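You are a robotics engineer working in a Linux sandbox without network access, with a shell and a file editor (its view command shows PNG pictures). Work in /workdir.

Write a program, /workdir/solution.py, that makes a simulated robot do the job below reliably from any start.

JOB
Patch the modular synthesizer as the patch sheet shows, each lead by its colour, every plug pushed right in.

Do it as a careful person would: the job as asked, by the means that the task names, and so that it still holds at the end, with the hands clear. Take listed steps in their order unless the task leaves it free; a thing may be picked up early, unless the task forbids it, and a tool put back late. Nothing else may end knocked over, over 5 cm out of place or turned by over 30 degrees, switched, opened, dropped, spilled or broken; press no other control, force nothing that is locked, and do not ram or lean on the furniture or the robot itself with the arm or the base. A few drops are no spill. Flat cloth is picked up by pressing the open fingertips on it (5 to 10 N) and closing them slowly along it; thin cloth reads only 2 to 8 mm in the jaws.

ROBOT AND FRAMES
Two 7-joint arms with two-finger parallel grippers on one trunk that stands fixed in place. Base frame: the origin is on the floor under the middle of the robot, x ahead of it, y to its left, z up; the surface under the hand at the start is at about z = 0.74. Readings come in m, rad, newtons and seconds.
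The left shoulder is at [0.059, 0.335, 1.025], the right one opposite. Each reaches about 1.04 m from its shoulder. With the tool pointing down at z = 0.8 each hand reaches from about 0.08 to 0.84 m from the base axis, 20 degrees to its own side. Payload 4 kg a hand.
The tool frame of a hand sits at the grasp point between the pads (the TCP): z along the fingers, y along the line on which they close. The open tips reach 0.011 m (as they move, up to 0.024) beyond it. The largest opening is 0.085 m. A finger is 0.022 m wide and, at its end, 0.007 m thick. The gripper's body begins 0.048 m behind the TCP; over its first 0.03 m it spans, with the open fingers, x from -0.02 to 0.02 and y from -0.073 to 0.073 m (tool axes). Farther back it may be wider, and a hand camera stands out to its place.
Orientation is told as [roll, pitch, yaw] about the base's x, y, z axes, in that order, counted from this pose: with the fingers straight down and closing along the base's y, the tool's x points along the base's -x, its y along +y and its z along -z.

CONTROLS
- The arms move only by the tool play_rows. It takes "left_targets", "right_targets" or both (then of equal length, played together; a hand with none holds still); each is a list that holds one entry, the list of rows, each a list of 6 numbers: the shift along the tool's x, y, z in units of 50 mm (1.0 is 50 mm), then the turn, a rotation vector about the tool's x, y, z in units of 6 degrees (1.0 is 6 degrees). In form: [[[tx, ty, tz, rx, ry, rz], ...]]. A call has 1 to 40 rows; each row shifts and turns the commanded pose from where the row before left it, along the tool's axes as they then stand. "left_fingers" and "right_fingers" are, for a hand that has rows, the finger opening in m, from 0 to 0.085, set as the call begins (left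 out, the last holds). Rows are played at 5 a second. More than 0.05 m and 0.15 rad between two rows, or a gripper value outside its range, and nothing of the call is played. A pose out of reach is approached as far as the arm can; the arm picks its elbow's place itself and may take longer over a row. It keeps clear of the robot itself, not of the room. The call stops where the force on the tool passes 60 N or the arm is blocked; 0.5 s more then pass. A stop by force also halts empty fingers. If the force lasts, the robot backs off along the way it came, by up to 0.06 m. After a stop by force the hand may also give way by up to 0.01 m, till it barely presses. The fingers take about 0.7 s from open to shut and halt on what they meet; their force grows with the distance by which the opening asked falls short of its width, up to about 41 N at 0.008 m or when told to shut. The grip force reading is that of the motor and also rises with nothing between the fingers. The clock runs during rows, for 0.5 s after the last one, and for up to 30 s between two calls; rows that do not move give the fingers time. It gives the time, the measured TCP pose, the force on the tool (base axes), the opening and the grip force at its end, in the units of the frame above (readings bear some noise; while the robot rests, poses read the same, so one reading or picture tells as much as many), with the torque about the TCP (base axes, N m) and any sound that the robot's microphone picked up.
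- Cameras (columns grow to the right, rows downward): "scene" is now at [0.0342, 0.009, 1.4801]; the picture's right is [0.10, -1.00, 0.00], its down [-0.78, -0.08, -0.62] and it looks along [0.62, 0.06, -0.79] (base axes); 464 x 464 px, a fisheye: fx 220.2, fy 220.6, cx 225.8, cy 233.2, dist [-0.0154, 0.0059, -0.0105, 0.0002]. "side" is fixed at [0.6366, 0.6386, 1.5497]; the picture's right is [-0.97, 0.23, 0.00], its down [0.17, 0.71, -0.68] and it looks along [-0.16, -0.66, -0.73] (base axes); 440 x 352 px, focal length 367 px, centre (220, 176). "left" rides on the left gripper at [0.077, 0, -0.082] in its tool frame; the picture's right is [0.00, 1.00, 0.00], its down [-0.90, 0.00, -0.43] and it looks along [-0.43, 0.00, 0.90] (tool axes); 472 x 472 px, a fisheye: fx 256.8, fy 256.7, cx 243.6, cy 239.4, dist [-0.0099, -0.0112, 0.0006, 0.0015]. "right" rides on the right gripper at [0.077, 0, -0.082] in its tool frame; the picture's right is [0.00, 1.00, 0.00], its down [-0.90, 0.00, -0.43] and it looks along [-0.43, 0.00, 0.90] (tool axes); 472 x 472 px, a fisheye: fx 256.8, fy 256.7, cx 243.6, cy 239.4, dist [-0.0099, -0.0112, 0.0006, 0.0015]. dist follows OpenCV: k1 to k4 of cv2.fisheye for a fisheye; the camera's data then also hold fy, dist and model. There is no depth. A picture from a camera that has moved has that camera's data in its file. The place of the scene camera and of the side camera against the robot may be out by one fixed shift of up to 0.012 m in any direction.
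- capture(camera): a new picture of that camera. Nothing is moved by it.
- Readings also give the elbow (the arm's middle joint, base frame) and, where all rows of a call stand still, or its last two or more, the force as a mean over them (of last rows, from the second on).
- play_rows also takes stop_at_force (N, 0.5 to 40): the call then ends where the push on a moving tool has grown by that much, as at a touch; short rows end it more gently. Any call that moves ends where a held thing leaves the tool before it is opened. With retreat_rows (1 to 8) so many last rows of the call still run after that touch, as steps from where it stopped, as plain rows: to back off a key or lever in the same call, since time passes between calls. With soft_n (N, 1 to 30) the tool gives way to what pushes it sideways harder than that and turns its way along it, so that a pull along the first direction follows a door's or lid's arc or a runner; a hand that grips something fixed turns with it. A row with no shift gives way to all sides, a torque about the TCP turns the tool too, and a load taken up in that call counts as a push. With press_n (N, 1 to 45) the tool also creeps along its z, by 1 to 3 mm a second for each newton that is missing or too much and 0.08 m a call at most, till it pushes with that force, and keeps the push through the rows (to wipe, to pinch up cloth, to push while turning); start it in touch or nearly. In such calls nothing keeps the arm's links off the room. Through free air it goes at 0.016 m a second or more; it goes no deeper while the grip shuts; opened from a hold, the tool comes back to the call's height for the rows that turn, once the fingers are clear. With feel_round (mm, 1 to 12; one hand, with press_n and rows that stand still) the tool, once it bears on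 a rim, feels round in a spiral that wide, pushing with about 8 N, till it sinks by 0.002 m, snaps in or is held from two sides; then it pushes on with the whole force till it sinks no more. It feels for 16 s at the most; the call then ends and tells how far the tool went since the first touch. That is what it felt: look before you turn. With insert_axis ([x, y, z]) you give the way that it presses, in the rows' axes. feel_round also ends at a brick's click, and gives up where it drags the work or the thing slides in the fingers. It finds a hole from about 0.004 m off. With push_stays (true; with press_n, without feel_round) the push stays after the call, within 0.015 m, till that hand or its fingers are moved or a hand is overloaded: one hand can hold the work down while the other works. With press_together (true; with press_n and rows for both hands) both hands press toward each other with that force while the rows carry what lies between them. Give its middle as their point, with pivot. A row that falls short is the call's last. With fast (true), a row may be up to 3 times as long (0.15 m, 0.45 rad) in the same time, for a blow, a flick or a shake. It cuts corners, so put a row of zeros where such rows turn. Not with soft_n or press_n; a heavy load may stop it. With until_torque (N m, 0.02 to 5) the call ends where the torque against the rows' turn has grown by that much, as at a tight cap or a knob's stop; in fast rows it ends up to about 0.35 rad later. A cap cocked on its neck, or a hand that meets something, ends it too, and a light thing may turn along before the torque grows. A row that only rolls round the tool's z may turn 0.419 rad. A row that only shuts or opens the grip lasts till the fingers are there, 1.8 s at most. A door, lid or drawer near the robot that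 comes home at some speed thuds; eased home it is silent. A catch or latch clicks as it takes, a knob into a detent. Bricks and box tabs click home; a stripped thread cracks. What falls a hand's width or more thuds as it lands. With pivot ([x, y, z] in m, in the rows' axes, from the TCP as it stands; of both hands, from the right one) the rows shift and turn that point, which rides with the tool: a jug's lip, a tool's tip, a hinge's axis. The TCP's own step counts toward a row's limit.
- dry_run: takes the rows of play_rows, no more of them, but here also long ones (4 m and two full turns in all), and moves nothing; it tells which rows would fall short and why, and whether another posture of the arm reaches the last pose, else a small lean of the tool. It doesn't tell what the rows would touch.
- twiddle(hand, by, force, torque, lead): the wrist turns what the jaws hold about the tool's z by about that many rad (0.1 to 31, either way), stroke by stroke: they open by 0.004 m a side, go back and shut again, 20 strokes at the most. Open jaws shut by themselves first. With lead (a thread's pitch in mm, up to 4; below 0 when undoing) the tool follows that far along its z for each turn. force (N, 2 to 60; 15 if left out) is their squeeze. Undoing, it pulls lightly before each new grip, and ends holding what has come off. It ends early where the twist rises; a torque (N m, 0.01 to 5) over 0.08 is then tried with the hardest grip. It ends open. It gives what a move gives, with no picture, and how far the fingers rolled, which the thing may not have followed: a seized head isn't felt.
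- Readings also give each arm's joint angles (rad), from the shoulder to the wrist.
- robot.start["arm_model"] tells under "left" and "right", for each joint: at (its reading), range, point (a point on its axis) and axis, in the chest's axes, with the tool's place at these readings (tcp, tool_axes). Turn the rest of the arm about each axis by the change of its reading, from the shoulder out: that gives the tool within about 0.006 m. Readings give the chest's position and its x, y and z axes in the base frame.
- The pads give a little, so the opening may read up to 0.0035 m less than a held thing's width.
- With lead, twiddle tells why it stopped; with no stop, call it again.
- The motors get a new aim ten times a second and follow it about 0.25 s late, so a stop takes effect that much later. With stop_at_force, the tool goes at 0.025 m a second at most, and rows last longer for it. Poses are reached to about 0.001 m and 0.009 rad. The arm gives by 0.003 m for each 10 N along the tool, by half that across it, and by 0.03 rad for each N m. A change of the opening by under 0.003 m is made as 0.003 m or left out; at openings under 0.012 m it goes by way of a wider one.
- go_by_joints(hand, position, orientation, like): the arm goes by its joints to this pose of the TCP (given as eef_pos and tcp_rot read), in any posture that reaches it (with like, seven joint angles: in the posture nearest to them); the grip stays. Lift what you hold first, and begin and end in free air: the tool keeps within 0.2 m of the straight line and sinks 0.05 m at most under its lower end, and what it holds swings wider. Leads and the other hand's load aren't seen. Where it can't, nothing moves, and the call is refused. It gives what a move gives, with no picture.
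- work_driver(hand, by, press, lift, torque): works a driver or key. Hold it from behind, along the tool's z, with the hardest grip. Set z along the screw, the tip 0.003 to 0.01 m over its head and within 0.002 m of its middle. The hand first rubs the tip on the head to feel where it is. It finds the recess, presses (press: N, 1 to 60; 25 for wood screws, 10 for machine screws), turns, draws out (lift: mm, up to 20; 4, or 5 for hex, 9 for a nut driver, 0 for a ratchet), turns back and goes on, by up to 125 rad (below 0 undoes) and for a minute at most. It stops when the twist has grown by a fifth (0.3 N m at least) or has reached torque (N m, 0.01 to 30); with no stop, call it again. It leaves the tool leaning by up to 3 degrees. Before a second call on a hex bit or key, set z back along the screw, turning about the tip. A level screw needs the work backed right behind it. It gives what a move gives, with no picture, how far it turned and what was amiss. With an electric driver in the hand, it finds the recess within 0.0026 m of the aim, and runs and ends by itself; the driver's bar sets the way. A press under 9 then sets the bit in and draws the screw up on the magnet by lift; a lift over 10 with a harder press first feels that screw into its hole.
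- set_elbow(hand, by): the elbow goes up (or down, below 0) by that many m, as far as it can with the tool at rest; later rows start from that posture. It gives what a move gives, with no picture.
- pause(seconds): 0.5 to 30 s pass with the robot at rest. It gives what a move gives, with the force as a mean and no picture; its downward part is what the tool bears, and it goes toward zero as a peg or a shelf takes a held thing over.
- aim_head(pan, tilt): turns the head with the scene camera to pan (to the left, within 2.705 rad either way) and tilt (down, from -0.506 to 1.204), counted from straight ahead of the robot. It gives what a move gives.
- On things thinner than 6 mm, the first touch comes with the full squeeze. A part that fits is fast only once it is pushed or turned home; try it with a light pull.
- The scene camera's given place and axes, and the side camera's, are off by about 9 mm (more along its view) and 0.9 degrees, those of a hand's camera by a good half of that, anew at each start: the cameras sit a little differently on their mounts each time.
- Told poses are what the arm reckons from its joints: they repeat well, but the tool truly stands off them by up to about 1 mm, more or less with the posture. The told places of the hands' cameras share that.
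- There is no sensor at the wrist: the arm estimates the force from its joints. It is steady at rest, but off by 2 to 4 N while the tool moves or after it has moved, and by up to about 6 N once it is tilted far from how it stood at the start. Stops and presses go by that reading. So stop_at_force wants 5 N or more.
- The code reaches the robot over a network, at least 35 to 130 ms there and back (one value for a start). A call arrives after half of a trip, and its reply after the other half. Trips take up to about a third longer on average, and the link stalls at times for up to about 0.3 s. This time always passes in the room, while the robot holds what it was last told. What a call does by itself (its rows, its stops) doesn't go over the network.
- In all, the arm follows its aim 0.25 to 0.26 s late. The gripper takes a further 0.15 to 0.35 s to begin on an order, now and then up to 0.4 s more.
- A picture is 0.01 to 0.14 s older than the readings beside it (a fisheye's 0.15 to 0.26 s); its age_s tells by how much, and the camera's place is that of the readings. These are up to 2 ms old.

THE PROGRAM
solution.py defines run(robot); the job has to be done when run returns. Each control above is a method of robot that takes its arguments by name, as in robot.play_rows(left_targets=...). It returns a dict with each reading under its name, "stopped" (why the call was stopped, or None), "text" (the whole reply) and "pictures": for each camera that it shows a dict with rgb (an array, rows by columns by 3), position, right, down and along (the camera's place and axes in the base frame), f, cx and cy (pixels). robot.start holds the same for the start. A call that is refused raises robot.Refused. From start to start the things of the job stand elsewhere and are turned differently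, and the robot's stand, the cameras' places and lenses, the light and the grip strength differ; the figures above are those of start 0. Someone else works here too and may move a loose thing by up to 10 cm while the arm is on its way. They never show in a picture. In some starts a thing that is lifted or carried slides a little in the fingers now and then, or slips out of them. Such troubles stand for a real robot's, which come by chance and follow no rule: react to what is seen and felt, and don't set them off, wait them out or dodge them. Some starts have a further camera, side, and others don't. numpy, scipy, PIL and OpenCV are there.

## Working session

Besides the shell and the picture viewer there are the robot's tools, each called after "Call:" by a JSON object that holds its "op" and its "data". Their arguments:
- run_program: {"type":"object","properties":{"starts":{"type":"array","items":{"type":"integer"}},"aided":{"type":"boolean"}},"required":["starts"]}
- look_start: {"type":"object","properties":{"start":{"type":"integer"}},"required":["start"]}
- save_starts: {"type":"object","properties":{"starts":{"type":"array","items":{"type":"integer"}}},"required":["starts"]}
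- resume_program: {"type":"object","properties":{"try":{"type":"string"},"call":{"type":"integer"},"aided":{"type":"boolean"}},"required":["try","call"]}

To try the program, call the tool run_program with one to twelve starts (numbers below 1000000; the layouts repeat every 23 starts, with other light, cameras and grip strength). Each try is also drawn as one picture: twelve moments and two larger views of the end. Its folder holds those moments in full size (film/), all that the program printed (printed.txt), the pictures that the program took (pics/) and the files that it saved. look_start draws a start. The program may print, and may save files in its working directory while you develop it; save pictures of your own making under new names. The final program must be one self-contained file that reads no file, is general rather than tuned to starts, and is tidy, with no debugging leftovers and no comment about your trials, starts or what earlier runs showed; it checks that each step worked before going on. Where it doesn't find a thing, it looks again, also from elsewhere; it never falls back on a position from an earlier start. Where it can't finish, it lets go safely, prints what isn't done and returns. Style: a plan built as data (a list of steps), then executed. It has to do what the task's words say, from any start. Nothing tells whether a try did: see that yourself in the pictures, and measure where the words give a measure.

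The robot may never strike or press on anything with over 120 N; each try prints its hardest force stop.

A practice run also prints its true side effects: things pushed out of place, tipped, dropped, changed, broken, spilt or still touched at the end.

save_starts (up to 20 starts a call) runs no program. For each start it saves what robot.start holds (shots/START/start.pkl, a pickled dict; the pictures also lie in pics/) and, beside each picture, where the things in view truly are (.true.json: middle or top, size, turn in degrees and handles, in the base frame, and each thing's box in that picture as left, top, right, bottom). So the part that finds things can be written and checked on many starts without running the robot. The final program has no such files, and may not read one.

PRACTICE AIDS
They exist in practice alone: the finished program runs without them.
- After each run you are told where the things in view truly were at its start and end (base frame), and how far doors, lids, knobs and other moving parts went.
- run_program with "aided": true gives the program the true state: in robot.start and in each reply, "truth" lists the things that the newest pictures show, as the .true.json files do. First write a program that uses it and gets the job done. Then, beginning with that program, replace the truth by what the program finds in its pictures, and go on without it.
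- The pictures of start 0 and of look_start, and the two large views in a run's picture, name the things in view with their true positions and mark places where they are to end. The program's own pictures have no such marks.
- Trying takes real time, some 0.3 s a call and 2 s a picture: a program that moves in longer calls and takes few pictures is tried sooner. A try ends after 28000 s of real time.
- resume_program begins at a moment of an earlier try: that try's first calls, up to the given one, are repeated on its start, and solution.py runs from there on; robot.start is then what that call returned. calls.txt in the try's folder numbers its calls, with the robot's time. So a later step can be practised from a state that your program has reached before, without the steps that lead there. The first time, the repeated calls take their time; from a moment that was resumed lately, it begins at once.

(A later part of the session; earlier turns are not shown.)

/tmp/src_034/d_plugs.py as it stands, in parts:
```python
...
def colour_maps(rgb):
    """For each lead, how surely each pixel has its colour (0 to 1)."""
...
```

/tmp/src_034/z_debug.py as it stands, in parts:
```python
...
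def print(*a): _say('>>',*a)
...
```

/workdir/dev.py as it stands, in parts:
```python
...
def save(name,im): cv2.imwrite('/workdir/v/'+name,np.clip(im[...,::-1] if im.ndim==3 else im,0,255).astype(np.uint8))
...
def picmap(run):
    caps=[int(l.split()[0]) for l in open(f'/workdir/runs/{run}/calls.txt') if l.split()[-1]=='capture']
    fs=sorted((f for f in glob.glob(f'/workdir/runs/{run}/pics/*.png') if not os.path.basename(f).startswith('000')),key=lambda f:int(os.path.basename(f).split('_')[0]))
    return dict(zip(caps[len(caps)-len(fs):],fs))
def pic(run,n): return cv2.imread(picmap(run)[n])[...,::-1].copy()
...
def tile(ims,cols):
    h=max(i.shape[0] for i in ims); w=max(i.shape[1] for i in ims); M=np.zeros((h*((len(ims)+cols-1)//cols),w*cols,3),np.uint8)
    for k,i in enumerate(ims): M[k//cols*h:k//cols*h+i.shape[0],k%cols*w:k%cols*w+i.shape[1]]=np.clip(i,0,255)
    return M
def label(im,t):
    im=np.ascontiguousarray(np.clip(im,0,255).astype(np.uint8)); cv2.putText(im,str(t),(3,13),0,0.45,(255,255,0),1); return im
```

Call:
{"op": "run_program", "data": {"starts": [6906,9221,11510,13801,16113,18415,20717,23019,25308,27602,29903,32205]}}

```text
start 6906: the program ran to its end; ended at 730 s after 401 calls; force stops 0; side effects: none; picture: runs/034_start6906/film.png
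truly, at the start (base frame, m): yellow patch lead middle [0.403, 0.804, 0.743]; yellow patch plug middle [0.511, 0.779, 0.746], turned -117.0 degrees; yellow patch plug middle [0.487, 0.731, 0.746], turned -117.0 degrees; green patch lead middle [0.429, 0.637, 0.743]; green patch plug middle [0.539, 0.655, 0.746], turned -95.0 degrees; green patch plug middle [0.534, 0.602, 0.746], turned -95.0 degrees; red patch lead middle [0.473, 0.534, 0.744]; red patch plug middle [0.58, 0.557, 0.746], turned -90.0 degrees; red patch plug middle [0.583, 0.505, 0.746], turned -92.0 degrees; white patch lead middle [0.502, 0.467, 0.743]; white patch plug middle [0.609, 0.439, 0.746], turned -119.0 degrees; white patch plug middle [0.583, 0.391, 0.746], turned -119.0 degrees; blue patch lead middle [0.455, 0.311, 0.743]; blue patch plug middle [0.565, 0.302, 0.746], turned -109.0 degrees; blue patch plug middle [0.548, 0.251, 0.746], turned -109.0 degrees; orange patch lead middle [0.61, 0.201, 0.743]
truly, at the end (base frame, m): yellow patch lead middle [0.568, 0.543, 0.829]; yellow patch plug middle [0.64, 0.44, 0.848], turned -51.0 degrees; yellow patch plug middle [0.64, 0.65, 0.848], turned -90.0 degrees; green patch lead middle [0.554, 0.425, 0.814]; green patch plug middle [0.64, 0.38, 0.848], turned -90.0 degrees; green patch plug middle [0.64, 0.47, 0.848], turned -90.0 degrees; red patch lead middle [0.541, 0.655, 0.814]; red patch plug middle [0.64, 0.68, 0.848], turned -90.0 degrees; red patch plug middle [0.64, 0.62, 0.848], turned -90.0 degrees; white patch lead middle [0.544, 0.316, 0.815]; white patch plug middle [0.64, 0.29, 0.848], turned -89.0 degrees; white patch plug middle [0.64, 0.32, 0.848], turned 90.0 degrees; blue patch lead middle [0.545, 0.526, 0.819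]; blue patch plug middle [0.64, 0.5, 0.848], turned -90.0 degrees; blue patch plug middle [0.64, 0.56, 0.848], turned -90.0 degrees; orange patch lead middle [0.554, 0.384, 0.807]
the left hand did not get where it was sent: stopped in row 6 (left hand): the held thing left the tool; the commanded pose is now the measured one
all leads are patched

start 9221: the program ran to its end; ended at 748 s after 412 calls; force stops 0; side effects: none; picture: runs/034_start9221/film.png
truly, at the start (base frame, m): yellow patch lead middle [0.197, 0.678, 0.743]; yellow patch plug middle [0.299, 0.724, 0.746], turned -80.0 degrees; yellow patch plug middle [0.308, 0.671, 0.746], turned -80.0 degrees; green patch lead middle [0.31, 0.552, 0.743]; green patch plug middle [0.365, 0.648, 0.746], turned -44.0 degrees; green patch plug middle [0.404, 0.61, 0.746], turned -44.0 degrees; red patch lead middle [0.435, 0.41, 0.743]; red patch plug middle [0.451, 0.52, 0.746], turned -23.0 degrees; red patch plug middle [0.501, 0.499, 0.746], turned -23.0 degrees; white patch lead middle [0.575, 0.365, 0.743]; white patch plug middle [0.581, 0.475, 0.746], turned -17.0 degrees; white patch plug middle [0.633, 0.459, 0.746], turned -17.0 degrees; blue patch lead middle [0.5, 0.262, 0.743]; blue patch plug middle [0.575, 0.344, 0.746], turned -57.0 degrees; blue patch plug middle [0.605, 0.299, 0.746], turned -57.0 degrees; orange patch lead middle [0.78, 0.243, 0.743]
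truly, at the end (base frame, m): yellow patch lead middle [0.475, 0.539, 0.831]; yellow patch plug middle [0.601, 0.516, 0.848], turned -46.0 degrees; yellow patch plug middle [0.452, 0.665, 0.848], turned -45.0 degrees; green patch lead middle [0.56, 0.458, 0.808]; green patch plug middle [0.643, 0.474, 0.848], turned 106.0 degrees; green patch plug middle [0.58, 0.537, 0.848], turned 52.0 degrees; red patch lead middle [0.382, 0.595, 0.813]; red patch plug middle [0.431, 0.686, 0.848], turned -45.0 degrees; red patch plug middle [0.474, 0.643, 0.848], turned -45.0 degrees; white patch lead middle [0.625, 0.357, 0.813]; white patch plug middle [0.707, 0.41, 0.848], turned 27.0 degrees; white patch plug middle [0.686, 0.431, 0.848], turned 135.0 degrees; blue patch lead middle [0.473, 0.516, 0.802]; blue patch plug middle [0.516, 0.601, 0.848], turned -45.0 degrees; blue patch plug middle [0.559, 0.558, 0.848], turned -45.0 degrees; orange patch lead middle [0.577, 0.409, 0.814]
the orange plug does not go into its jack
all leads are patched

start 11510: the program ran to its end; ended at 616 s after 364 calls; force stops 0; side effects: none; picture: runs/034_start11510/film.png
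truly, at the start (base frame, m): yellow patch lead middle [0.616, 0.313, 0.743]; yellow patch plug middle [0.706, 0.377, 0.746], turned -69.0 degrees; yellow patch plug middle [0.726, 0.327, 0.746], turned -69.0 degrees; green patch lead middle [0.516, 0.209, 0.743]; green patch plug middle [0.624, 0.234, 0.746], turned -91.0 degrees; green patch plug middle [0.622, 0.18, 0.746], turned -91.0 degrees; red patch lead middle [0.557, 0.044, 0.743]; red patch plug middle [0.651, 0.103, 0.746], turned -72.0 degrees; red patch plug middle [0.668, 0.052, 0.746], turned -72.0 degrees; white patch lead middle [0.51, -0.073, 0.743]; white patch plug middle [0.597, -0.005, 0.746], turned -66.0 degrees; white patch plug middle [0.619, -0.054, 0.746], turned -66.0 degrees; blue patch lead middle [0.53, -0.156, 0.743]; blue patch plug middle [0.632, -0.113, 0.746], turned -81.0 degrees; blue patch plug middle [0.64, -0.166, 0.746], turned -81.0 degrees; orange patch lead middle [0.588, -0.277, 0.743]
truly, at the end (base frame, m): yellow patch lead middle [0.624, 0.093, 0.831]; yellow patch plug middle [0.69, 0.2, 0.848], turned -89.0 degrees; yellow patch plug middle [0.69, -0.01, 0.848], turned 101.0 degrees; green patch lead middle [0.602, -0.026, 0.816]; green patch plug middle [0.69, -0.07, 0.848], turned -90.0 degrees; green patch plug middle [0.69, 0.02, 0.848], turned -90.0 degrees; red patch lead middle [0.598, 0.198, 0.805]; red patch plug middle [0.69, 0.23, 0.848], turned -91.0 degrees; red patch plug middle [0.69, 0.17, 0.848], turned -90.0 degrees; white patch lead middle [0.593, -0.147, 0.819]; white patch plug middle [0.69, -0.16, 0.848], turned -90.0 degrees; white patch plug middle [0.69, -0.13, 0.848], turned -91.0 degrees; blue patch lead middle [0.601, 0.079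, 0.809]; blue patch plug middle [0.69, 0.05, 0.848], turned -90.0 degrees; blue patch plug middle [0.69, 0.11, 0.848], turned -90.0 degrees; orange patch lead middle [0.596, -0.072, 0.817]
all leads are patched

start 13801: the program ran to its end; ended at 678 s after 373 calls; force stops 0; side effects: none; picture: runs/034_start13801/film.png
truly, at the start (base frame, m): yellow patch lead middle [0.497, 0.359, 0.743]; yellow patch plug middle [0.606, 0.339, 0.746], turned -114.0 degrees; yellow patch plug middle [0.584, 0.29, 0.746], turned -114.0 degrees; green patch lead middle [0.53, 0.166, 0.744]; green patch plug middle [0.626, 0.223, 0.746], turned -74.0 degrees; green patch plug middle [0.638, 0.173, 0.746], turned -73.0 degrees; red patch lead middle [0.533, 0.094, 0.744]; red patch plug middle [0.638, 0.126, 0.746], turned -85.0 degrees; red patch plug middle [0.642, 0.072, 0.746], turned -87.0 degrees; white patch lead middle [0.518, -0.094, 0.743]; white patch plug middle [0.604, -0.024, 0.746], turned -65.0 degrees; white patch plug middle [0.627, -0.073, 0.746], turned -65.0 degrees; blue patch lead middle [0.497, -0.178, 0.743]; blue patch plug middle [0.598, -0.133, 0.746], turned -80.0 degrees; blue patch plug middle [0.608, -0.186, 0.746], turned -80.0 degrees; orange patch lead middle [0.555, -0.322, 0.743]
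truly, at the end (base frame, m): yellow patch lead middle [0.617, 0.095, 0.831]; yellow patch plug middle [0.69, -0.009, 0.848], turned -92.0 degrees; yellow patch plug middle [0.69, 0.2, 0.848], turned -90.0 degrees; green patch lead middle [0.605, -0.026, 0.807]; green patch plug middle [0.69, -0.07, 0.848], turned -89.0 degrees; green patch plug middle [0.69, 0.02, 0.848], turned -91.0 degrees; red patch lead middle [0.598, 0.194, 0.808]; red patch plug middle [0.69, 0.17, 0.848], turned 90.0 degrees; red patch plug middle [0.69, 0.23, 0.848], turned 57.0 degrees; white patch lead middle [0.593, -0.15, 0.818]; white patch plug middle [0.69, -0.16, 0.848], turned -90.0 degrees; white patch plug middle [0.69, -0.13, 0.848], turned -90.0 degrees; blue patch lead middle [0.601, 0.08, 0.81]; blue patch plug middle [0.69, 0.05, 0.848], turned -90.0 degrees; blue patch plug middle [0.69, 0.11, 0.848], turned -90.0 degrees; orange patch lead middle [0.596, -0.064, 0.817]
all leads are patched

start 16113: the program ran to its end; ended at 846 s after 453 calls; force stops 0; side effects: none; picture: runs/034_start16113/film.png
truly, at the start (base frame, m): yellow patch lead middle [0.572, 0.316, 0.743]; yellow patch plug middle [0.682, 0.327, 0.746], turned -98.0 degrees; yellow patch plug middle [0.674, 0.274, 0.746], turned -98.0 degrees; green patch lead middle [0.533, 0.199, 0.743]; green patch plug middle [0.643, 0.212, 0.746], turned -98.0 degrees; green patch plug middle [0.636, 0.158, 0.746], turned -98.0 degrees; red patch lead middle [0.497, 0.09, 0.745]; red patch plug middle [0.609, 0.079, 0.746], turned -105.0 degrees; red patch plug middle [0.592, 0.039, 0.746], turned -107.0 degrees; white patch lead middle [0.56, 0.053, 0.743]; white patch plug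 middle [0.666, 0.021, 0.746], turned -121.0 degrees; white patch plug middle [0.638, -0.025, 0.746], turned -120.0 degrees; blue patch lead middle [0.561, -0.103, 0.743]; blue patch plug middle [0.672, -0.11, 0.746], turned -108.0 degrees; blue patch plug middle [0.655, -0.161, 0.746], turned -108.0 degrees; orange patch lead middle [0.588, -0.32, 0.743]
truly, at the end (base frame, m): yellow patch lead middle [0.615, 0.094, 0.837]; yellow patch plug middle [0.69, -0.01, 0.848], turned -90.0 degrees; yellow patch plug middle [0.69, 0.2, 0.848], turned -90.0 degrees; green patch lead middle [0.604, -0.014, 0.805]; green patch plug middle [0.69, -0.07, 0.848], turned -102.0 degrees; green patch plug middle [0.69, 0.02, 0.848], turned 89.0 degrees; red patch lead middle [0.603, 0.201, 0.805]; red patch plug middle [0.69, 0.17, 0.848], turned 130.0 degrees; red patch plug middle [0.69, 0.23, 0.848], turned -90.0 degrees; white patch lead middle [0.601, -0.15, 0.806]; white patch plug middle [0.69, -0.16, 0.848], turned 90.0 degrees; white patch plug middle [0.69, -0.13, 0.848], turned 90.0 degrees; blue patch lead middle [0.611, 0.094, 0.801]; blue patch plug middle [0.69, 0.11, 0.848], turned -168.0 degrees; blue patch plug middle [0.69, 0.05, 0.848], turned -90.0 degrees; orange patch lead middle [0.595, -0.065, 0.819]
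the green plug does not go into its jack
all leads are patched

start 18415: the program ran to its end; ended at 725 s after 389 calls; force stops 0; side effects: none; picture: runs/034_start18415/film.png
truly, at the start (base frame, m): yellow patch lead middle [0.545, 0.393, 0.743]; yellow patch plug middle [0.651, 0.357, 0.746], turned -123.0 degrees; yellow patch plug middle [0.621, 0.312, 0.746], turned -123.0 degrees; green patch lead middle [0.534, 0.187, 0.743]; green patch plug middle [0.623, 0.252, 0.746], turned -68.0 degrees; green patch plug middle [0.644, 0.202, 0.746], turned -68.0 degrees; red patch lead middle [0.525, 0.087, 0.743]; red patch plug middle [0.634, 0.107, 0.746], turned -94.0 degrees; red patch plug middle [0.631, 0.053, 0.746], turned -94.0 degrees; white patch lead middle [0.483, -0.083, 0.744]; white patch plug middle [0.584, -0.039, 0.746], turned -81.0 degrees; white patch plug middle [0.595, -0.092, 0.746], turned -81.0 degrees; blue patch lead middle [0.567, -0.11, 0.743]; blue patch plug middle [0.675, -0.084, 0.746], turned -91.0 degrees; blue patch plug middle [0.675, -0.138, 0.746], turned -91.0 degrees; orange patch lead middle [0.559, -0.19, 0.743]
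truly, at the end (base frame, m): yellow patch lead middle [0.616, 0.095, 0.832]; yellow patch plug middle [0.69, -0.009, 0.848], turned -92.0 degrees; yellow patch plug middle [0.69, 0.2, 0.848], turned -90.0 degrees; green patch lead middle [0.602, -0.025, 0.816]; green patch plug middle [0.69, -0.07, 0.848], turned -89.0 degrees; green patch plug middle [0.69, 0.02, 0.848], turned -90.0 degrees; red patch lead middle [0.618, 0.16, 0.835]; red patch plug middle [0.69, 0.23, 0.848], turned -90.0 degrees; red patch plug middle [0.69, 0.17, 0.848], turned 106.0 degrees; white patch lead middle [0.59, -0.147, 0.816]; white patch plug middle [0.69, -0.13, 0.848], turned -90.0 degrees; white patch plug middle [0.69, -0.16, 0.848], turned -89.0 degrees; blue patch lead middle [0.6, 0.081, 0.808]; blue patch plug middle [0.69, 0.05, 0.848], turned 123.0 degrees; blue patch plug middle [0.69, 0.11, 0.848], turned -90.0 degrees; orange patch lead middle [0.598, -0.071, 0.818]
all leads are patched

start 20717: the program ran to its end; ended at 710 s after 379 calls; force stops 0; side effects: none; picture: runs/034_start20717/film.png
truly, at the start (base frame, m): yellow patch lead middle [0.513, 0.385, 0.743]; yellow patch plug middle [0.623, 0.366, 0.746], turned -114.0 degrees; yellow patch plug middle [0.601, 0.316, 0.746], turned -114.0 degrees; green patch lead middle [0.531, 0.16, 0.743]; green patch plug middle [0.628, 0.215, 0.746], turned -74.0 degrees; green patch plug middle [0.642, 0.163, 0.746], turned -74.0 degrees; red patch lead middle [0.534, 0.028, 0.743]; red patch plug middle [0.625, 0.092, 0.746], turned -69.0 degrees; red patch plug middle [0.645, 0.042, 0.746], turned -69.0 degrees; white patch lead middle [0.487, -0.089, 0.743]; white patch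 plug middle [0.599, -0.032, 0.746], turned -70.0 degrees; white patch plug middle [0.579, -0.09, 0.746], turned -64.0 degrees; blue patch lead middle [0.518, -0.153, 0.744]; blue patch plug middle [0.623, -0.128, 0.746], turned -89.0 degrees; blue patch plug middle [0.629, -0.177, 0.746], turned -92.0 degrees; orange patch lead middle [0.633, -0.378, 0.743]
truly, at the end (base frame, m): yellow patch lead middle [0.616, 0.094, 0.831]; yellow patch plug middle [0.69, -0.01, 0.848], turned -90.0 degrees; yellow patch plug middle [0.69, 0.2, 0.848], turned -90.0 degrees; green patch lead middle [0.601, -0.026, 0.817]; green patch plug middle [0.69, -0.07, 0.848], turned -91.0 degrees; green patch plug middle [0.69, 0.02, 0.848], turned -90.0 degrees; red patch lead middle [0.619, 0.162, 0.835]; red patch plug middle [0.69, 0.23, 0.848], turned -90.0 degrees; red patch plug middle [0.69, 0.17, 0.848], turned 112.0 degrees; white patch lead middle [0.591, -0.153, 0.825]; white patch plug middle [0.69, -0.13, 0.848], turned 116.0 degrees; white patch plug middle [0.69, -0.16, 0.848], turned 90.0 degrees; blue patch lead middle [0.614, 0.057, 0.802]; blue patch plug middle [0.69, 0.11, 0.848], turned -90.0 degrees; blue patch plug middle [0.69, 0.05, 0.848], turned 89.0 degrees; orange patch lead middle [0.595, -0.068, 0.818]
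the fingers missed the white plug
all leads are patched

start 23019: the program ran to its end; ended at 672 s after 378 calls; force stops 0; side effects: none; picture: runs/034_start23019/film.png
truly, at the start (base frame, m): yellow patch lead middle [0.495, 0.474, 0.743]; yellow patch plug middle [0.599, 0.435, 0.746], turned -125.0 degrees; yellow patch plug middle [0.568, 0.39, 0.746], turned -125.0 degrees; green patch lead middle [0.483, 0.236, 0.743]; green patch plug middle [0.591, 0.296, 0.746], turned -64.0 degrees; green patch plug middle [0.58, 0.228, 0.746], turned -71.0 degrees; red patch lead middle [0.524, 0.148, 0.743]; red patch plug middle [0.628, 0.171, 0.746], turned -92.0 degrees; red patch plug middle [0.635, 0.119, 0.746], turned -92.0 degrees; white patch lead middle [0.56, 0.085, 0.743]; white patch plug middle [0.675, 0.075, 0.746], turned -124.0 degrees; white patch plug middle [0.645, 0.03, 0.746], turned -124.0 degrees; blue patch lead middle [0.436, -0.031, 0.742]; blue patch plug middle [0.541, 0.008, 0.746], turned -84.0 degrees; blue patch plug middle [0.546, -0.046, 0.746], turned -84.0 degrees; orange patch lead middle [0.542, -0.211, 0.743]
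truly, at the end (base frame, m): yellow patch lead middle [0.613, 0.195, 0.835]; yellow patch plug middle [0.69, 0.09, 0.848], turned -91.0 degrees; yellow patch plug middle [0.69, 0.3, 0.848], turned -90.0 degrees; green patch lead middle [0.604, 0.083, 0.803]; green patch plug middle [0.69, 0.03, 0.848], turned -91.0 degrees; green patch plug middle [0.69, 0.12, 0.848], turned 89.0 degrees; red patch lead middle [0.598, 0.302, 0.804]; red patch plug middle [0.69, 0.33, 0.848], turned -90.0 degrees; red patch plug middle [0.69, 0.27, 0.848], turned -90.0 degrees; white patch lead middle [0.607, -0.084, 0.817]; white patch plug middle [0.69, -0.03, 0.848], turned -90.0 degrees; white patch plug middle [0.69, -0.06, 0.848], turned -90.0 degrees; blue patch lead middle [0.596, 0.184, 0.817]; blue patch plug middle [0.69, 0.15, 0.848], turned -90.0 degrees; blue patch plug middle [0.69, 0.21, 0.848], turned -90.0 degrees; orange patch lead middle [0.595, 0.034, 0.819]
all leads are patched

start 25308: the program ran to its end; ended at 663 s after 362 calls; force stops 0; side effects: none; picture: runs/034_start25308/film.png
truly, at the start (base frame, m): yellow patch lead middle [0.439, 0.335, 0.743]; yellow patch plug middle [0.55, 0.334, 0.746], turned -104.0 degrees; yellow patch plug middle [0.536, 0.282, 0.746], turned -104.0 degrees; green patch lead middle [0.503, 0.177, 0.743]; green patch plug middle [0.611, 0.201, 0.746], turned -92.0 degrees; green patch plug middle [0.609, 0.147, 0.746], turned -92.0 degrees; red patch lead middle [0.471, 0.075, 0.743]; red patch plug middle [0.582, 0.087, 0.746], turned -98.0 degrees; red patch plug middle [0.574, 0.033, 0.746], turned -98.0 degrees; white patch lead middle [0.487, -0.086, 0.744]; white patch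 plug middle [0.549, -0.002, 0.746], turned -58.0 degrees; white patch plug middle [0.611, -0.067, 0.746], turned -73.0 degrees; blue patch lead middle [0.49, -0.113, 0.743]; blue patch plug middle [0.601, -0.112, 0.746], turned -100.0 degrees; blue patch plug middle [0.589, -0.162, 0.746], turned -103.0 degrees; orange patch lead middle [0.504, -0.19, 0.743]
truly, at the end (base frame, m): yellow patch lead middle [0.616, 0.094, 0.833]; yellow patch plug middle [0.689, -0.01, 0.848], turned -86.0 degrees; yellow patch plug middle [0.69, 0.2, 0.848], turned -90.0 degrees; green patch lead middle [0.6, -0.005, 0.833]; green patch plug middle [0.69, -0.07, 0.848], turned -90.0 degrees; green patch plug middle [0.69, 0.02, 0.848], turned -64.0 degrees; red patch lead middle [0.591, 0.2, 0.812]; red patch plug middle [0.69, 0.23, 0.848], turned -90.0 degrees; red patch plug middle [0.689, 0.17, 0.848], turned -90.0 degrees; white patch lead middle [0.612, -0.132, 0.796]; white patch plug middle [0.69, -0.16, 0.848], turned -90.0 degrees; white patch plug middle [0.69, -0.13, 0.848], turned -89.0 degrees; blue patch lead middle [0.598, 0.082, 0.803]; blue patch plug middle [0.69, 0.11, 0.848], turned -90.0 degrees; blue patch plug middle [0.69, 0.05, 0.848], turned -90.0 degrees; orange patch lead middle [0.593, -0.066, 0.81]
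all leads are patched

start 27602: the program ran to its end; ended at 784 s after 410 calls; force stops 0; side effects: none; picture: runs/034_start27602/film.png
truly, at the start (base frame, m): yellow patch lead middle [0.409, 0.328, 0.741]; yellow patch plug middle [0.517, 0.353, 0.746], turned -91.0 degrees; yellow patch plug middle [0.517, 0.299, 0.746], turned -91.0 degrees; green patch lead middle [0.544, 0.329, 0.743]; green patch plug middle [0.654, 0.359, 0.746], turned -117.0 degrees; green patch plug middle [0.629, 0.311, 0.746], turned -117.0 degrees; red patch lead middle [0.534, 0.204, 0.743]; red patch plug middle [0.645, 0.209, 0.746], turned -101.0 degrees; red patch plug middle [0.634, 0.156, 0.746], turned -101.0 degrees; white patch lead middle [0.522, 0.005, 0.744]; white patch plug middle [0.61, 0.075, 0.746], turned -65.0 degrees; white patch plug middle [0.629, 0.025, 0.746], turned -66.0 degrees; blue patch lead middle [0.457, -0.065, 0.745]; blue patch plug middle [0.544, 0.002, 0.747], turned -67.0 degrees; blue patch plug middle [0.57, -0.053, 0.746], turned -71.0 degrees; orange patch lead middle [0.538, -0.05, 0.743]
truly, at the end (base frame, m): yellow patch lead middle [0.607, 0.192, 0.814]; yellow patch plug middle [0.69, 0.3, 0.848], turned -90.0 degrees; yellow patch plug middle [0.69, 0.09, 0.848], turned -90.0 degrees; green patch lead middle [0.615, 0.041, 0.803]; green patch plug middle [0.69, 0.12, 0.848], turned -90.0 degrees; green patch plug middle [0.69, 0.03, 0.848], turned -90.0 degrees; red patch lead middle [0.622, 0.26, 0.829]; red patch plug middle [0.69, 0.33, 0.848], turned -90.0 degrees; red patch plug middle [0.69, 0.27, 0.848], turned -19.0 degrees; white patch lead middle [0.601, -0.042, 0.806]; white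 patch plug middle [0.69, -0.06, 0.848], turned -90.0 degrees; white patch plug middle [0.69, -0.03, 0.848], turned -90.0 degrees; blue patch lead middle [0.593, 0.181, 0.811]; blue patch plug middle [0.69, 0.21, 0.848], turned -90.0 degrees; blue patch plug middle [0.69, 0.15, 0.848], turned -90.0 degrees; orange patch lead middle [0.607, 0.054, 0.813]
all leads are patched

start 29903: the program ran to its end; ended at 716 s after 390 calls; force stops 0; side effects: none; picture: runs/034_start29903/film.png
truly, at the start (base frame, m): yellow patch lead middle [0.469, 0.332, 0.743]; yellow patch plug middle [0.575, 0.361, 0.746], turned -87.0 degrees; yellow patch plug middle [0.579, 0.307, 0.746], turned -88.0 degrees; green patch lead middle [0.479, 0.243, 0.743]; green patch plug middle [0.59, 0.244, 0.746], turned -101.0 degrees; green patch plug middle [0.577, 0.193, 0.746], turned -105.0 degrees; red patch lead middle [0.445, 0.085, 0.743]; red patch plug middle [0.545, 0.135, 0.746], turned -78.0 degrees; red patch plug middle [0.557, 0.082, 0.746], turned -78.0 degrees; white patch lead middle [0.479, 0.0, 0.743]; white patch plug middle [0.582, 0.039, 0.746], turned -83.0 degrees; white patch plug middle [0.588, -0.015, 0.746], turned -83.0 degrees; blue patch lead middle [0.419, -0.087, 0.743]; blue patch plug middle [0.53, -0.08, 0.746], turned -101.0 degrees; blue patch plug middle [0.52, -0.133, 0.746], turned -101.0 degrees; orange patch lead middle [0.543, -0.289, 0.743]
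truly, at the end (base frame, m): yellow patch lead middle [0.568, 0.144, 0.833]; yellow patch plug middle [0.64, 0.04, 0.848], turned -90.0 degrees; yellow patch plug middle [0.64, 0.25, 0.848], turned -90.0 degrees; green patch lead middle [0.556, 0.027, 0.812]; green patch plug middle [0.64, -0.02, 0.848], turned -90.0 degrees; green patch plug middle [0.64, 0.07, 0.848], turned -90.0 degrees; red patch lead middle [0.569, 0.205, 0.848]; red patch plug middle [0.64, 0.28, 0.848], turned -100.0 degrees; red patch plug middle [0.64, 0.22, 0.848], turned 96.0 degrees; white patch lead middle [0.547, -0.092, 0.811]; white patch plug middle [0.64, -0.11, 0.848], turned 90.0 degrees; white patch plug middle [0.64, -0.08, 0.848], turned 89.0 degrees; blue patch lead middle [0.547, 0.133, 0.815]; blue patch plug middle [0.64, 0.1, 0.848], turned -90.0 degrees; blue patch plug middle [0.64, 0.16, 0.848], turned -89.0 degrees; orange patch lead middle [0.545, -0.016, 0.817]
all leads are patched

start 32205: the program ran to its end; ended at 1042 s after 590 calls; force stops 0; side effects: none; picture: runs/034_start32205/film.png
truly, at the start (base frame, m): yellow patch lead middle [0.465, 0.355, 0.743]; yellow patch plug middle [0.562, 0.41, 0.746], turned -75.0 degrees; yellow patch plug middle [0.576, 0.358, 0.746], turned -75.0 degrees; green patch lead middle [0.409, 0.237, 0.743]; green patch plug middle [0.517, 0.265, 0.746], turned -90.0 degrees; green patch plug middle [0.517, 0.211, 0.746], turned -90.0 degrees; red patch lead middle [0.458, 0.099, 0.743]; red patch plug middle [0.561, 0.138, 0.746], turned -82.0 degrees; red patch plug middle [0.569, 0.085, 0.746], turned -82.0 degrees; white patch lead middle [0.453, 0.019, 0.743]; white patch plug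 middle [0.563, 0.035, 0.746], turned -97.0 degrees; white patch plug middle [0.557, -0.019, 0.746], turned -97.0 degrees; blue patch lead middle [0.407, -0.064, 0.743]; blue patch plug middle [0.518, -0.064, 0.746], turned -104.0 degrees; blue patch plug middle [0.505, -0.116, 0.746], turned -104.0 degrees; orange patch lead middle [0.432, -0.239, 0.743]
truly, at the end (base frame, m): yellow patch lead middle [0.566, 0.144, 0.834]; yellow patch plug middle [0.64, 0.04, 0.848], turned -90.0 degrees; yellow patch plug middle [0.64, 0.25, 0.848], turned -90.0 degrees; green patch lead middle [0.552, 0.027, 0.816]; green patch plug middle [0.64, -0.02, 0.848], turned -91.0 degrees; green patch plug middle [0.64, 0.07, 0.848], turned -90.0 degrees; red patch lead middle [0.563, 0.213, 0.831]; red patch plug middle [0.64, 0.28, 0.848], turned -90.0 degrees; red patch plug middle [0.64, 0.22, 0.848], turned 58.0 degrees; white patch lead middle [0.543, -0.095, 0.818]; white patch plug middle [0.64, -0.11, 0.848], turned -90.0 degrees; white patch plug middle [0.64, -0.08, 0.848], turned -90.0 degrees; blue patch lead middle [0.547, 0.133, 0.815]; blue patch plug middle [0.64, 0.1, 0.848], turned -90.0 degrees; blue patch plug middle [0.64, 0.16, 0.848], turned -90.0 degrees; orange patch lead middle [0.581, 0.023, 0.845]
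the orange lead is not where it was expected
the orange lead is not where it was expected
the orange lead is not where it was expected
the orange lead is not where it was expected
the orange lead is not where it was expected
no loose orange plug is in sight
the orange lead is not where it was expected
the orange lead is not where it was expected
all leads are patched
```

```bash
cd /workdir && cat > fin.py <<'E'
exec(open('dev.py').read())
import re
runs=sys.argv[1:]
ims=[]
for r in runs:
    m=picmap(r); ks=sorted(m)
    # the last picture in which the most orange shows near the middle
    best=None
    for k in ks[-4:]:
        im=pic(r,k).astype(np.float32); o=colour_maps(im)['orange'][60:170,120:370].sum()
        if best is None or o>best[0]: best=(o,k,im)
    _,k,im=best
    im=255*(im[10:200,60:430]/255)**0.8
    ims.append(label(cv2.resize(im,None,fx=1.35,fy=1.35,interpolation=cv2.INTER_CUBIC),f'{r} {k}'))
save('s.png',tile(ims,3))
E
python3 fin.py 033_start4604 $(for s in 6906 9221 11510 13801 16113 18415 20717 23019 25308 27602 29903 32205; do echo 034_start$s; done)
```

```text
(no output)
```

View /workdir/v/s.png

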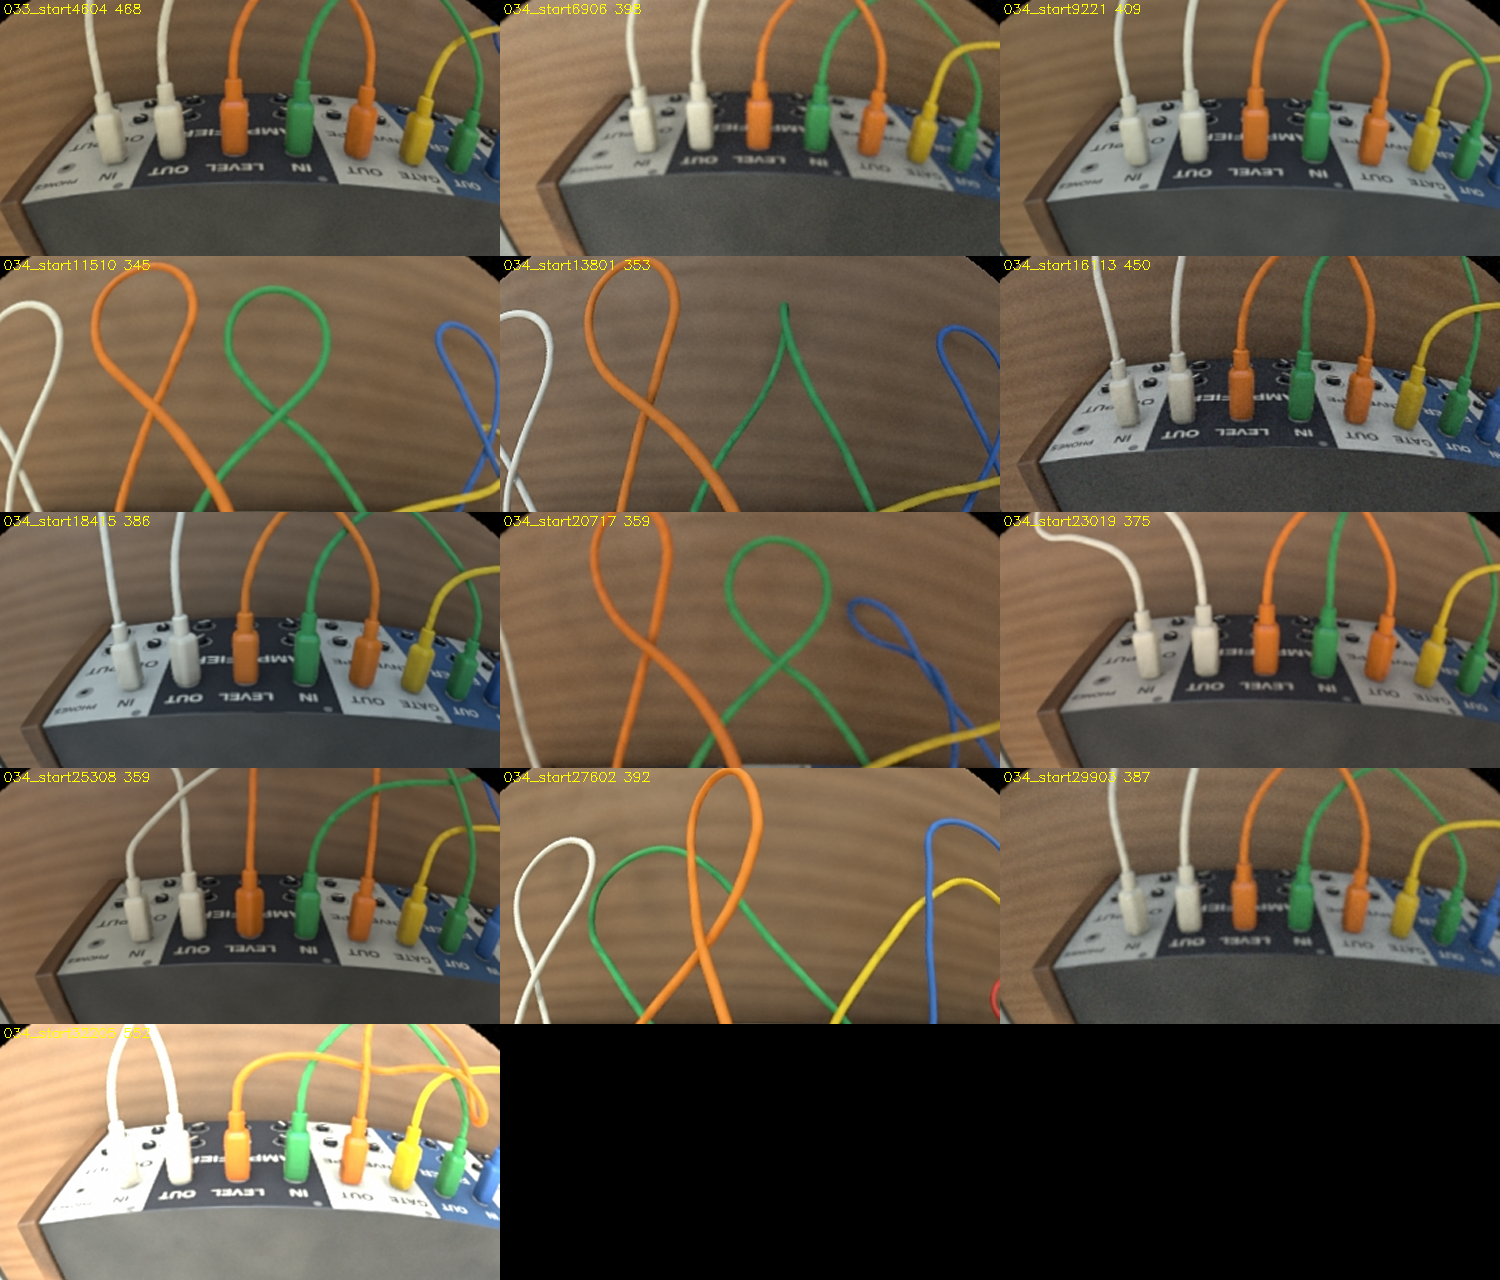

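```bash
cd /workdir && cat > fin.py <<'E'
exec(open('dev.py').read())
ims=[]
for r in sys.argv[1:]:
    k=max(picmap(r)); im=pic(r,k).astype(np.float32)
    im=255*(im[10:200,60:430]/255)**0.8
    ims.append(label(cv2.resize(im,None,fx=1.35,fy=1.35,interpolation=cv2.INTER_CUBIC),f'{r} {k}'))
save('f.png',tile(ims,3))
E
python3 fin.py $(for s in 11510 13801 20717 27602 32205; do echo 034_start$s; done)
python3 - <<'E'
import os; os.chdir('/workdir')
exec(open('dev.py').read())
r='034_start32205'
m=picmap(r)
print([(k,os.path.basename(f)) for k,f in m.items()])
E
```

```text
[(4, '006_right.png'), (6, '009_right.png'), (8, '011_right.png'), (10, '014_right.png'), (12, '016_right.png'), (15, '020_left.png'), (17, '023_left.png'), (19, '025_left.png'), (21, '028_left.png'), (23, '030_left.png'), (25, '033_left.png'), (27, '035_left.png'), (29, '038_left.png'), (32, '042_right.png'), (34, '044_right.png'), (36, '047_right.png'), (38, '049_right.png'), (40, '051_right.png'), (44, '056_right.png'), (49, '063_right.png'), (60, '076_right.png'), (62, '078_right.png'), (64, '080_right.png'), (68, '085_right.png'), (73, '091_right.png'), (84, '104_right.png'), (86, '106_right.png'), (88, '109_right.png'), (92, '113_right.png'), (97, '119_right.png'), (107, '130_right.png'), (109, '132_right.png'), (111, '135_right.png'), (115, '139_right.png'), (120, '145_right.png'), (134, '161_right.png'), (136, '163_right.png'), (138, '165_right.png'), (142, '170_right.png'), (147, '175_right.png'), (156, '185_right.png'), (158, '187_right.png'), (160, '190_right.png'), (164, '194_right.png'), (169, '200_right.png'), (180, '212_left.png'), (182, '214_left.png'), (184, '216_left.png'), (188, '221_left.png'), (193, '226_left.png'), (204, '238_left.png'), (206, '240_left.png'), (208, '242_left.png'),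 (212, '247_left.png'), (217, '252_left.png'), (226, '262_left.png'), (228, '264_left.png'), (230, '266_left.png'), (232, '268_left.png'), (234, '270_left.png'), (236, '272_left.png'), (252, '291_left.png'), (254, '293_left.png'), (256, '295_left.png'), (258, '297_left.png'), (260, '299_left.png'), (264, '303_left.png'), (273, '314_left.png'), (284, '325_left.png'), (286, '327_left.png'), (288, '329_left.png'), (292, '334_left.png'), (297, '339_left.png'), (308, '351_left.png'), (310, '353_left.png'), (312, '355_left.png'), (316, '359_left.png'), (318, '361_left.png'), (320, '363_left.png'), (322, '365_left.png'), (324, '367_left.png'), (326, '369_left.png'), (328, '372_left.png'), (330, '374_left.png'), (334, '378_left.png'), (336, '380_left.png'), (338, '382_left.png'), (340, '384_left.png'), (342, '386_left.png'), (344, '388_left.png'), (346, '390_left.png'), (348, '392_left.png'), (352, '397_left.png'), (354, '399_left.png'), (356, '401_left.png'), (358, '403_left.png'), (360, '405_left.png'), (362, '407_left.png'), (364, '409_left.png'), (366, '411_left.png'), (368, '413_left.png'), (384, '431_left.png'), (386, '433_left.png'), (388, '435_left.png'), (390, '437_left.png'), (392, '439_left.png'), (394, '441_left.png'), (396, '443_left.png'), (398, '445_left.png'), (402, '449_left.png'), (404, '451_left.png'), (406, '453_left.png'), (408, '456_left.png'), (410, '458_left.png'), (412, '460_left.png'), (414, '462_left.png'), (416, '464_left.png'), (420, '468_left.png'), (422, '470_left.png'), (424, '472_left.png'), (426, '474_left.png'), (428, '476_left.png'), (432, '480_left.png'), (434, '482_left.png'), (436, '484_left.png'), (452, '502_left.png'), (454, '504_left.png'), (456, '506_left.png'), (458, '508_left.png'), (460, '510_left.png'), (462, '512_left.png'), (464,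 '514_left.png'), (466, '516_left.png'), (470, '520_left.png'), (479, '530_left.png'), (490, '541_left.png'), (492, '543_left.png'), (494, '545_left.png'), (498, '550_left.png'), (500, '552_left.png'), (502, '554_left.png'), (504, '556_left.png'), (506, '558_left.png'), (508, '560_left.png'), (510, '562_left.png'), (512, '564_left.png'), (516, '568_left.png'), (518, '570_left.png'), (520, '572_left.png'), (522, '574_left.png'), (524, '576_left.png'), (526, '578_left.png'), (528, '580_left.png'), (530, '582_left.png'), (534, '587_left.png'), (539, '592_left.png'), (548, '601_left.png'), (550, '603_left.png'), (552, '605_left.png'), (554, '607_left.png')]
```

View /workdir/v/f.png

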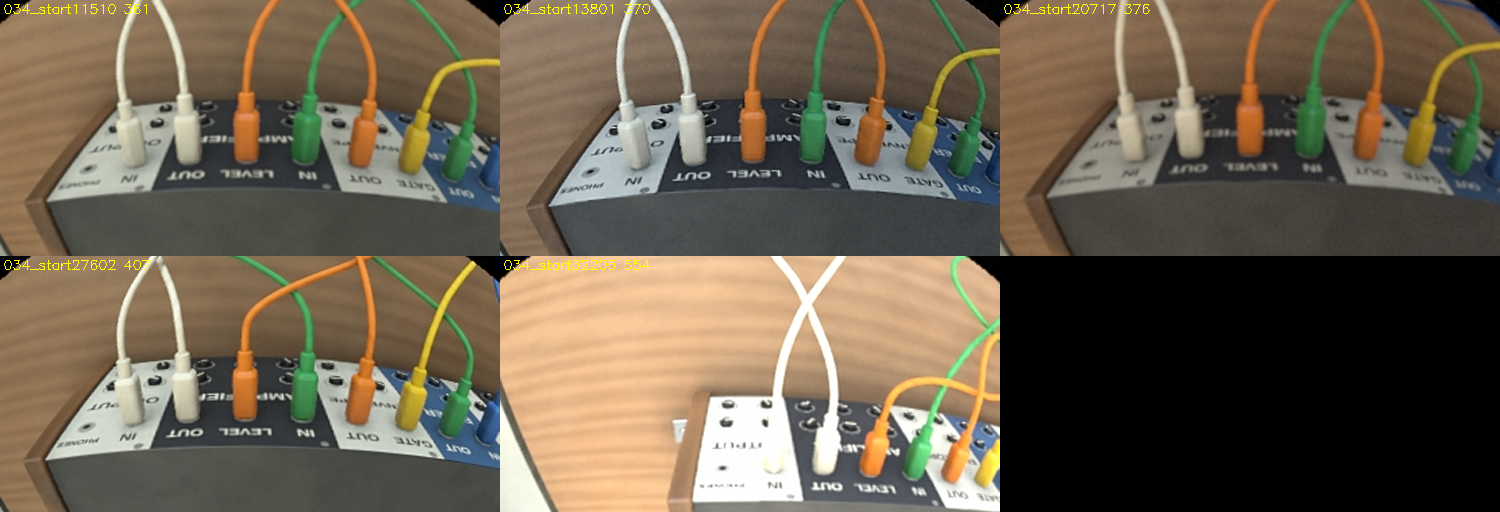

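```bash
cd /workdir && python3 - <<'E'
import os; os.chdir('/workdir')
exec(open('dev.py').read())
r='034_start32205'
ims=[]
for k in (310,324,404,492):
    im=pic(r,k).astype(np.float32); m=colour_maps(im)
    ims.append(label(im[:340],f'{k}'))
    ims.append(label(np.dstack([m['orange'],m['yellow'],m['white']])[:340]*255,'R orange G yellow B white'))
    ims.append(label(np.dstack([im[...,0]>250,im[...,1]>250,im[...,2]>250])[:340]*255.,'clipped'))
save('s.png',tile(ims,3))
E
```

```text
(no output)
```

View /workdir/v/s.png

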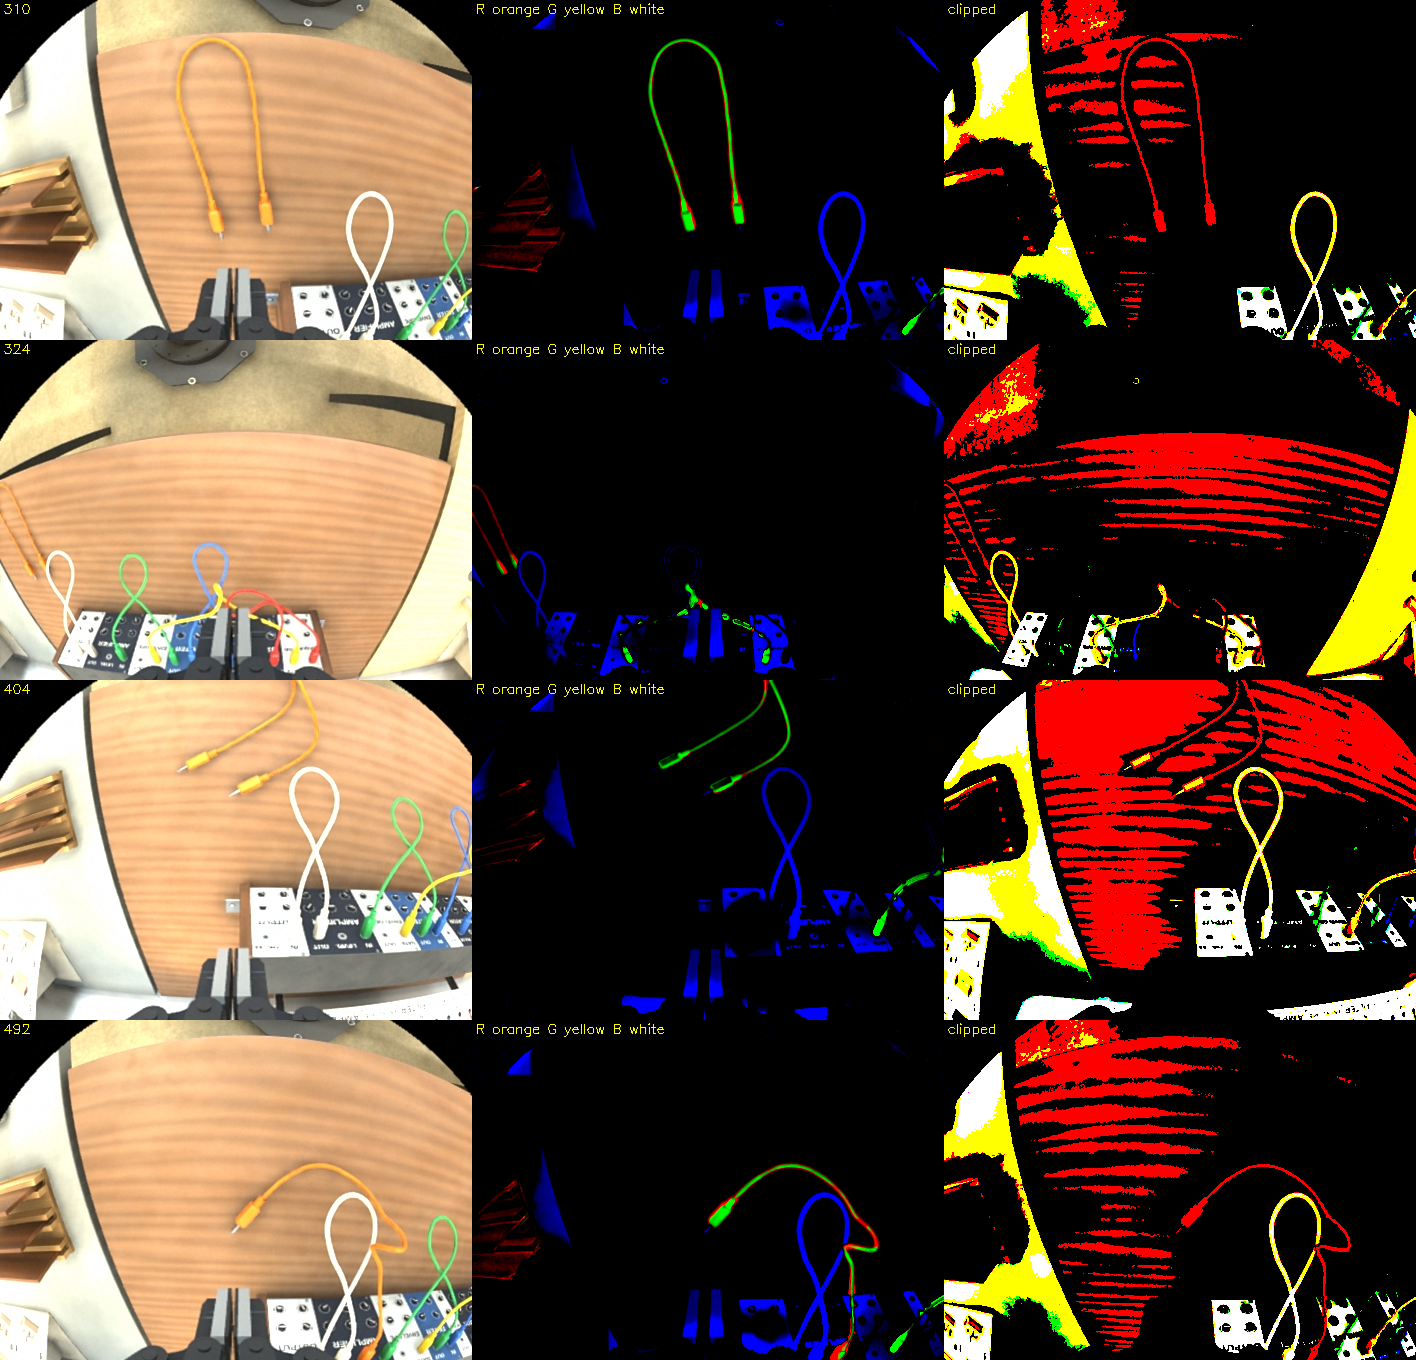

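```bash
cd /workdir && python3 - <<'E'
import os,glob,re,collections,numpy as np,cv2
seen={}
for d in sorted(glob.glob('runs/*_start*')):
    s=int(d.split('start')[1]); n=len(glob.glob(d+'/pics/*.png'))
    if n>seen.get(s,(0,))[0]: seen[s]=(n,d)
rows=[]
for s,(n,d) in seen.items():
    for cam in ('left','right'):
        fs=sorted(glob.glob(f'{d}/pics/*_{cam}.png'))[1:]
        if len(fs)<8: continue
        v=[]
        for f in fs[::max(1,len(fs)//14)]:
            im=cv2.imread(f)[...,::-1]; v.append([*np.median(im[60:220,140:340].reshape(-1,3),0),(im[40:260,80:400,0]>250).mean()])
        v=np.array(v); rows.append((np.median(v[:,0]),s,cam,np.median(v,0).round(3).tolist(),v[:,0].max(),d))
rows.sort()
print(len(rows)); print(np.percentile([r[0] for r in rows],[0,5,25,50,75,90,95,100]))
for r in rows[:5]+rows[-12:]: print(r)
E
ls shots | wc -l
```

```text
115
[ 74.    79.7   89.25  96.5  106.25 114.   120.6  223.  ]
(np.float64(74.0), 4, 'right', [74.0, 55.0, 35.0, 0.0], np.float64(81.0), 'runs/020_start4')
(np.float64(76.0), 707707, 'left', [76.0, 56.0, 37.0, 0.0], np.float64(82.0), 'runs/032_start707707')
(np.float64(76.0), 707707, 'right', [76.0, 58.5, 39.5, 0.0], np.float64(90.0), 'runs/032_start707707')
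(np.float64(78.0), 0, 'right', [78.0, 58.0, 38.0, 0.0], np.float64(88.0), 'runs/015_start0')
(np.float64(79.0), 3303, 'left', [79.0, 59.0, 42.0, 0.0], np.float64(90.0), 'runs/032_start3303')
(np.float64(115.0), 45, 'left', [115.0, 89.0, 67.0, 0.0], np.float64(126.0), 'runs/031_start45')
(np.float64(115.0), 23019, 'left', [115.0, 83.0, 58.0, 0.0], np.float64(127.0), 'runs/034_start23019')
(np.float64(116.5), 15, 'right', [116.5, 86.5, 64.0, 0.0], np.float64(140.0), 'runs/029_start15')
(np.float64(118.5), 47104, 'left', [118.5, 89.5, 62.0, 0.0], np.float64(131.0), 'runs/032_start47104')
(np.float64(119.0), 2, 'left', [119.0, 89.5, 63.0, 0.0], np.float64(126.0), 'runs/024_start2')
(np.float64(120.0), 32205, 'right', [120.0, 87.0, 58.0, 0.0], np.float64(140.0), 'runs/034_start32205')
(np.float64(122.0), 1001, 'right', [122.0, 91.0, 64.0, 0.0], np.float64(151.0), 'runs/032_start1001')
(np.float64(122.5), 37, 'left', [122.5, 92.5, 65.0, 0.0], np.float64(157.0), 'runs/031_start37')
(np.float64(125.0), 34, 'left', [125.0, 91.0, 58.0, 0.0], np.float64(143.0), 'runs/031_start34')
(np.float64(127.5), 31415, 'right', [127.5, 98.5, 74.5, 0.0], np.float64(157.0), 'runs/032_start31415')
(np.float64(130.0), 1, 'left', [130.0, 94.0, 67.0, 0.0], np.float64(146.0), 'runs/015_start1')
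(np.float64(223.0), 32205, 'left', [223.0, 170.5, 122.5, 0.148], np.float64(247.0), 'runs/034_start32205')
23
```

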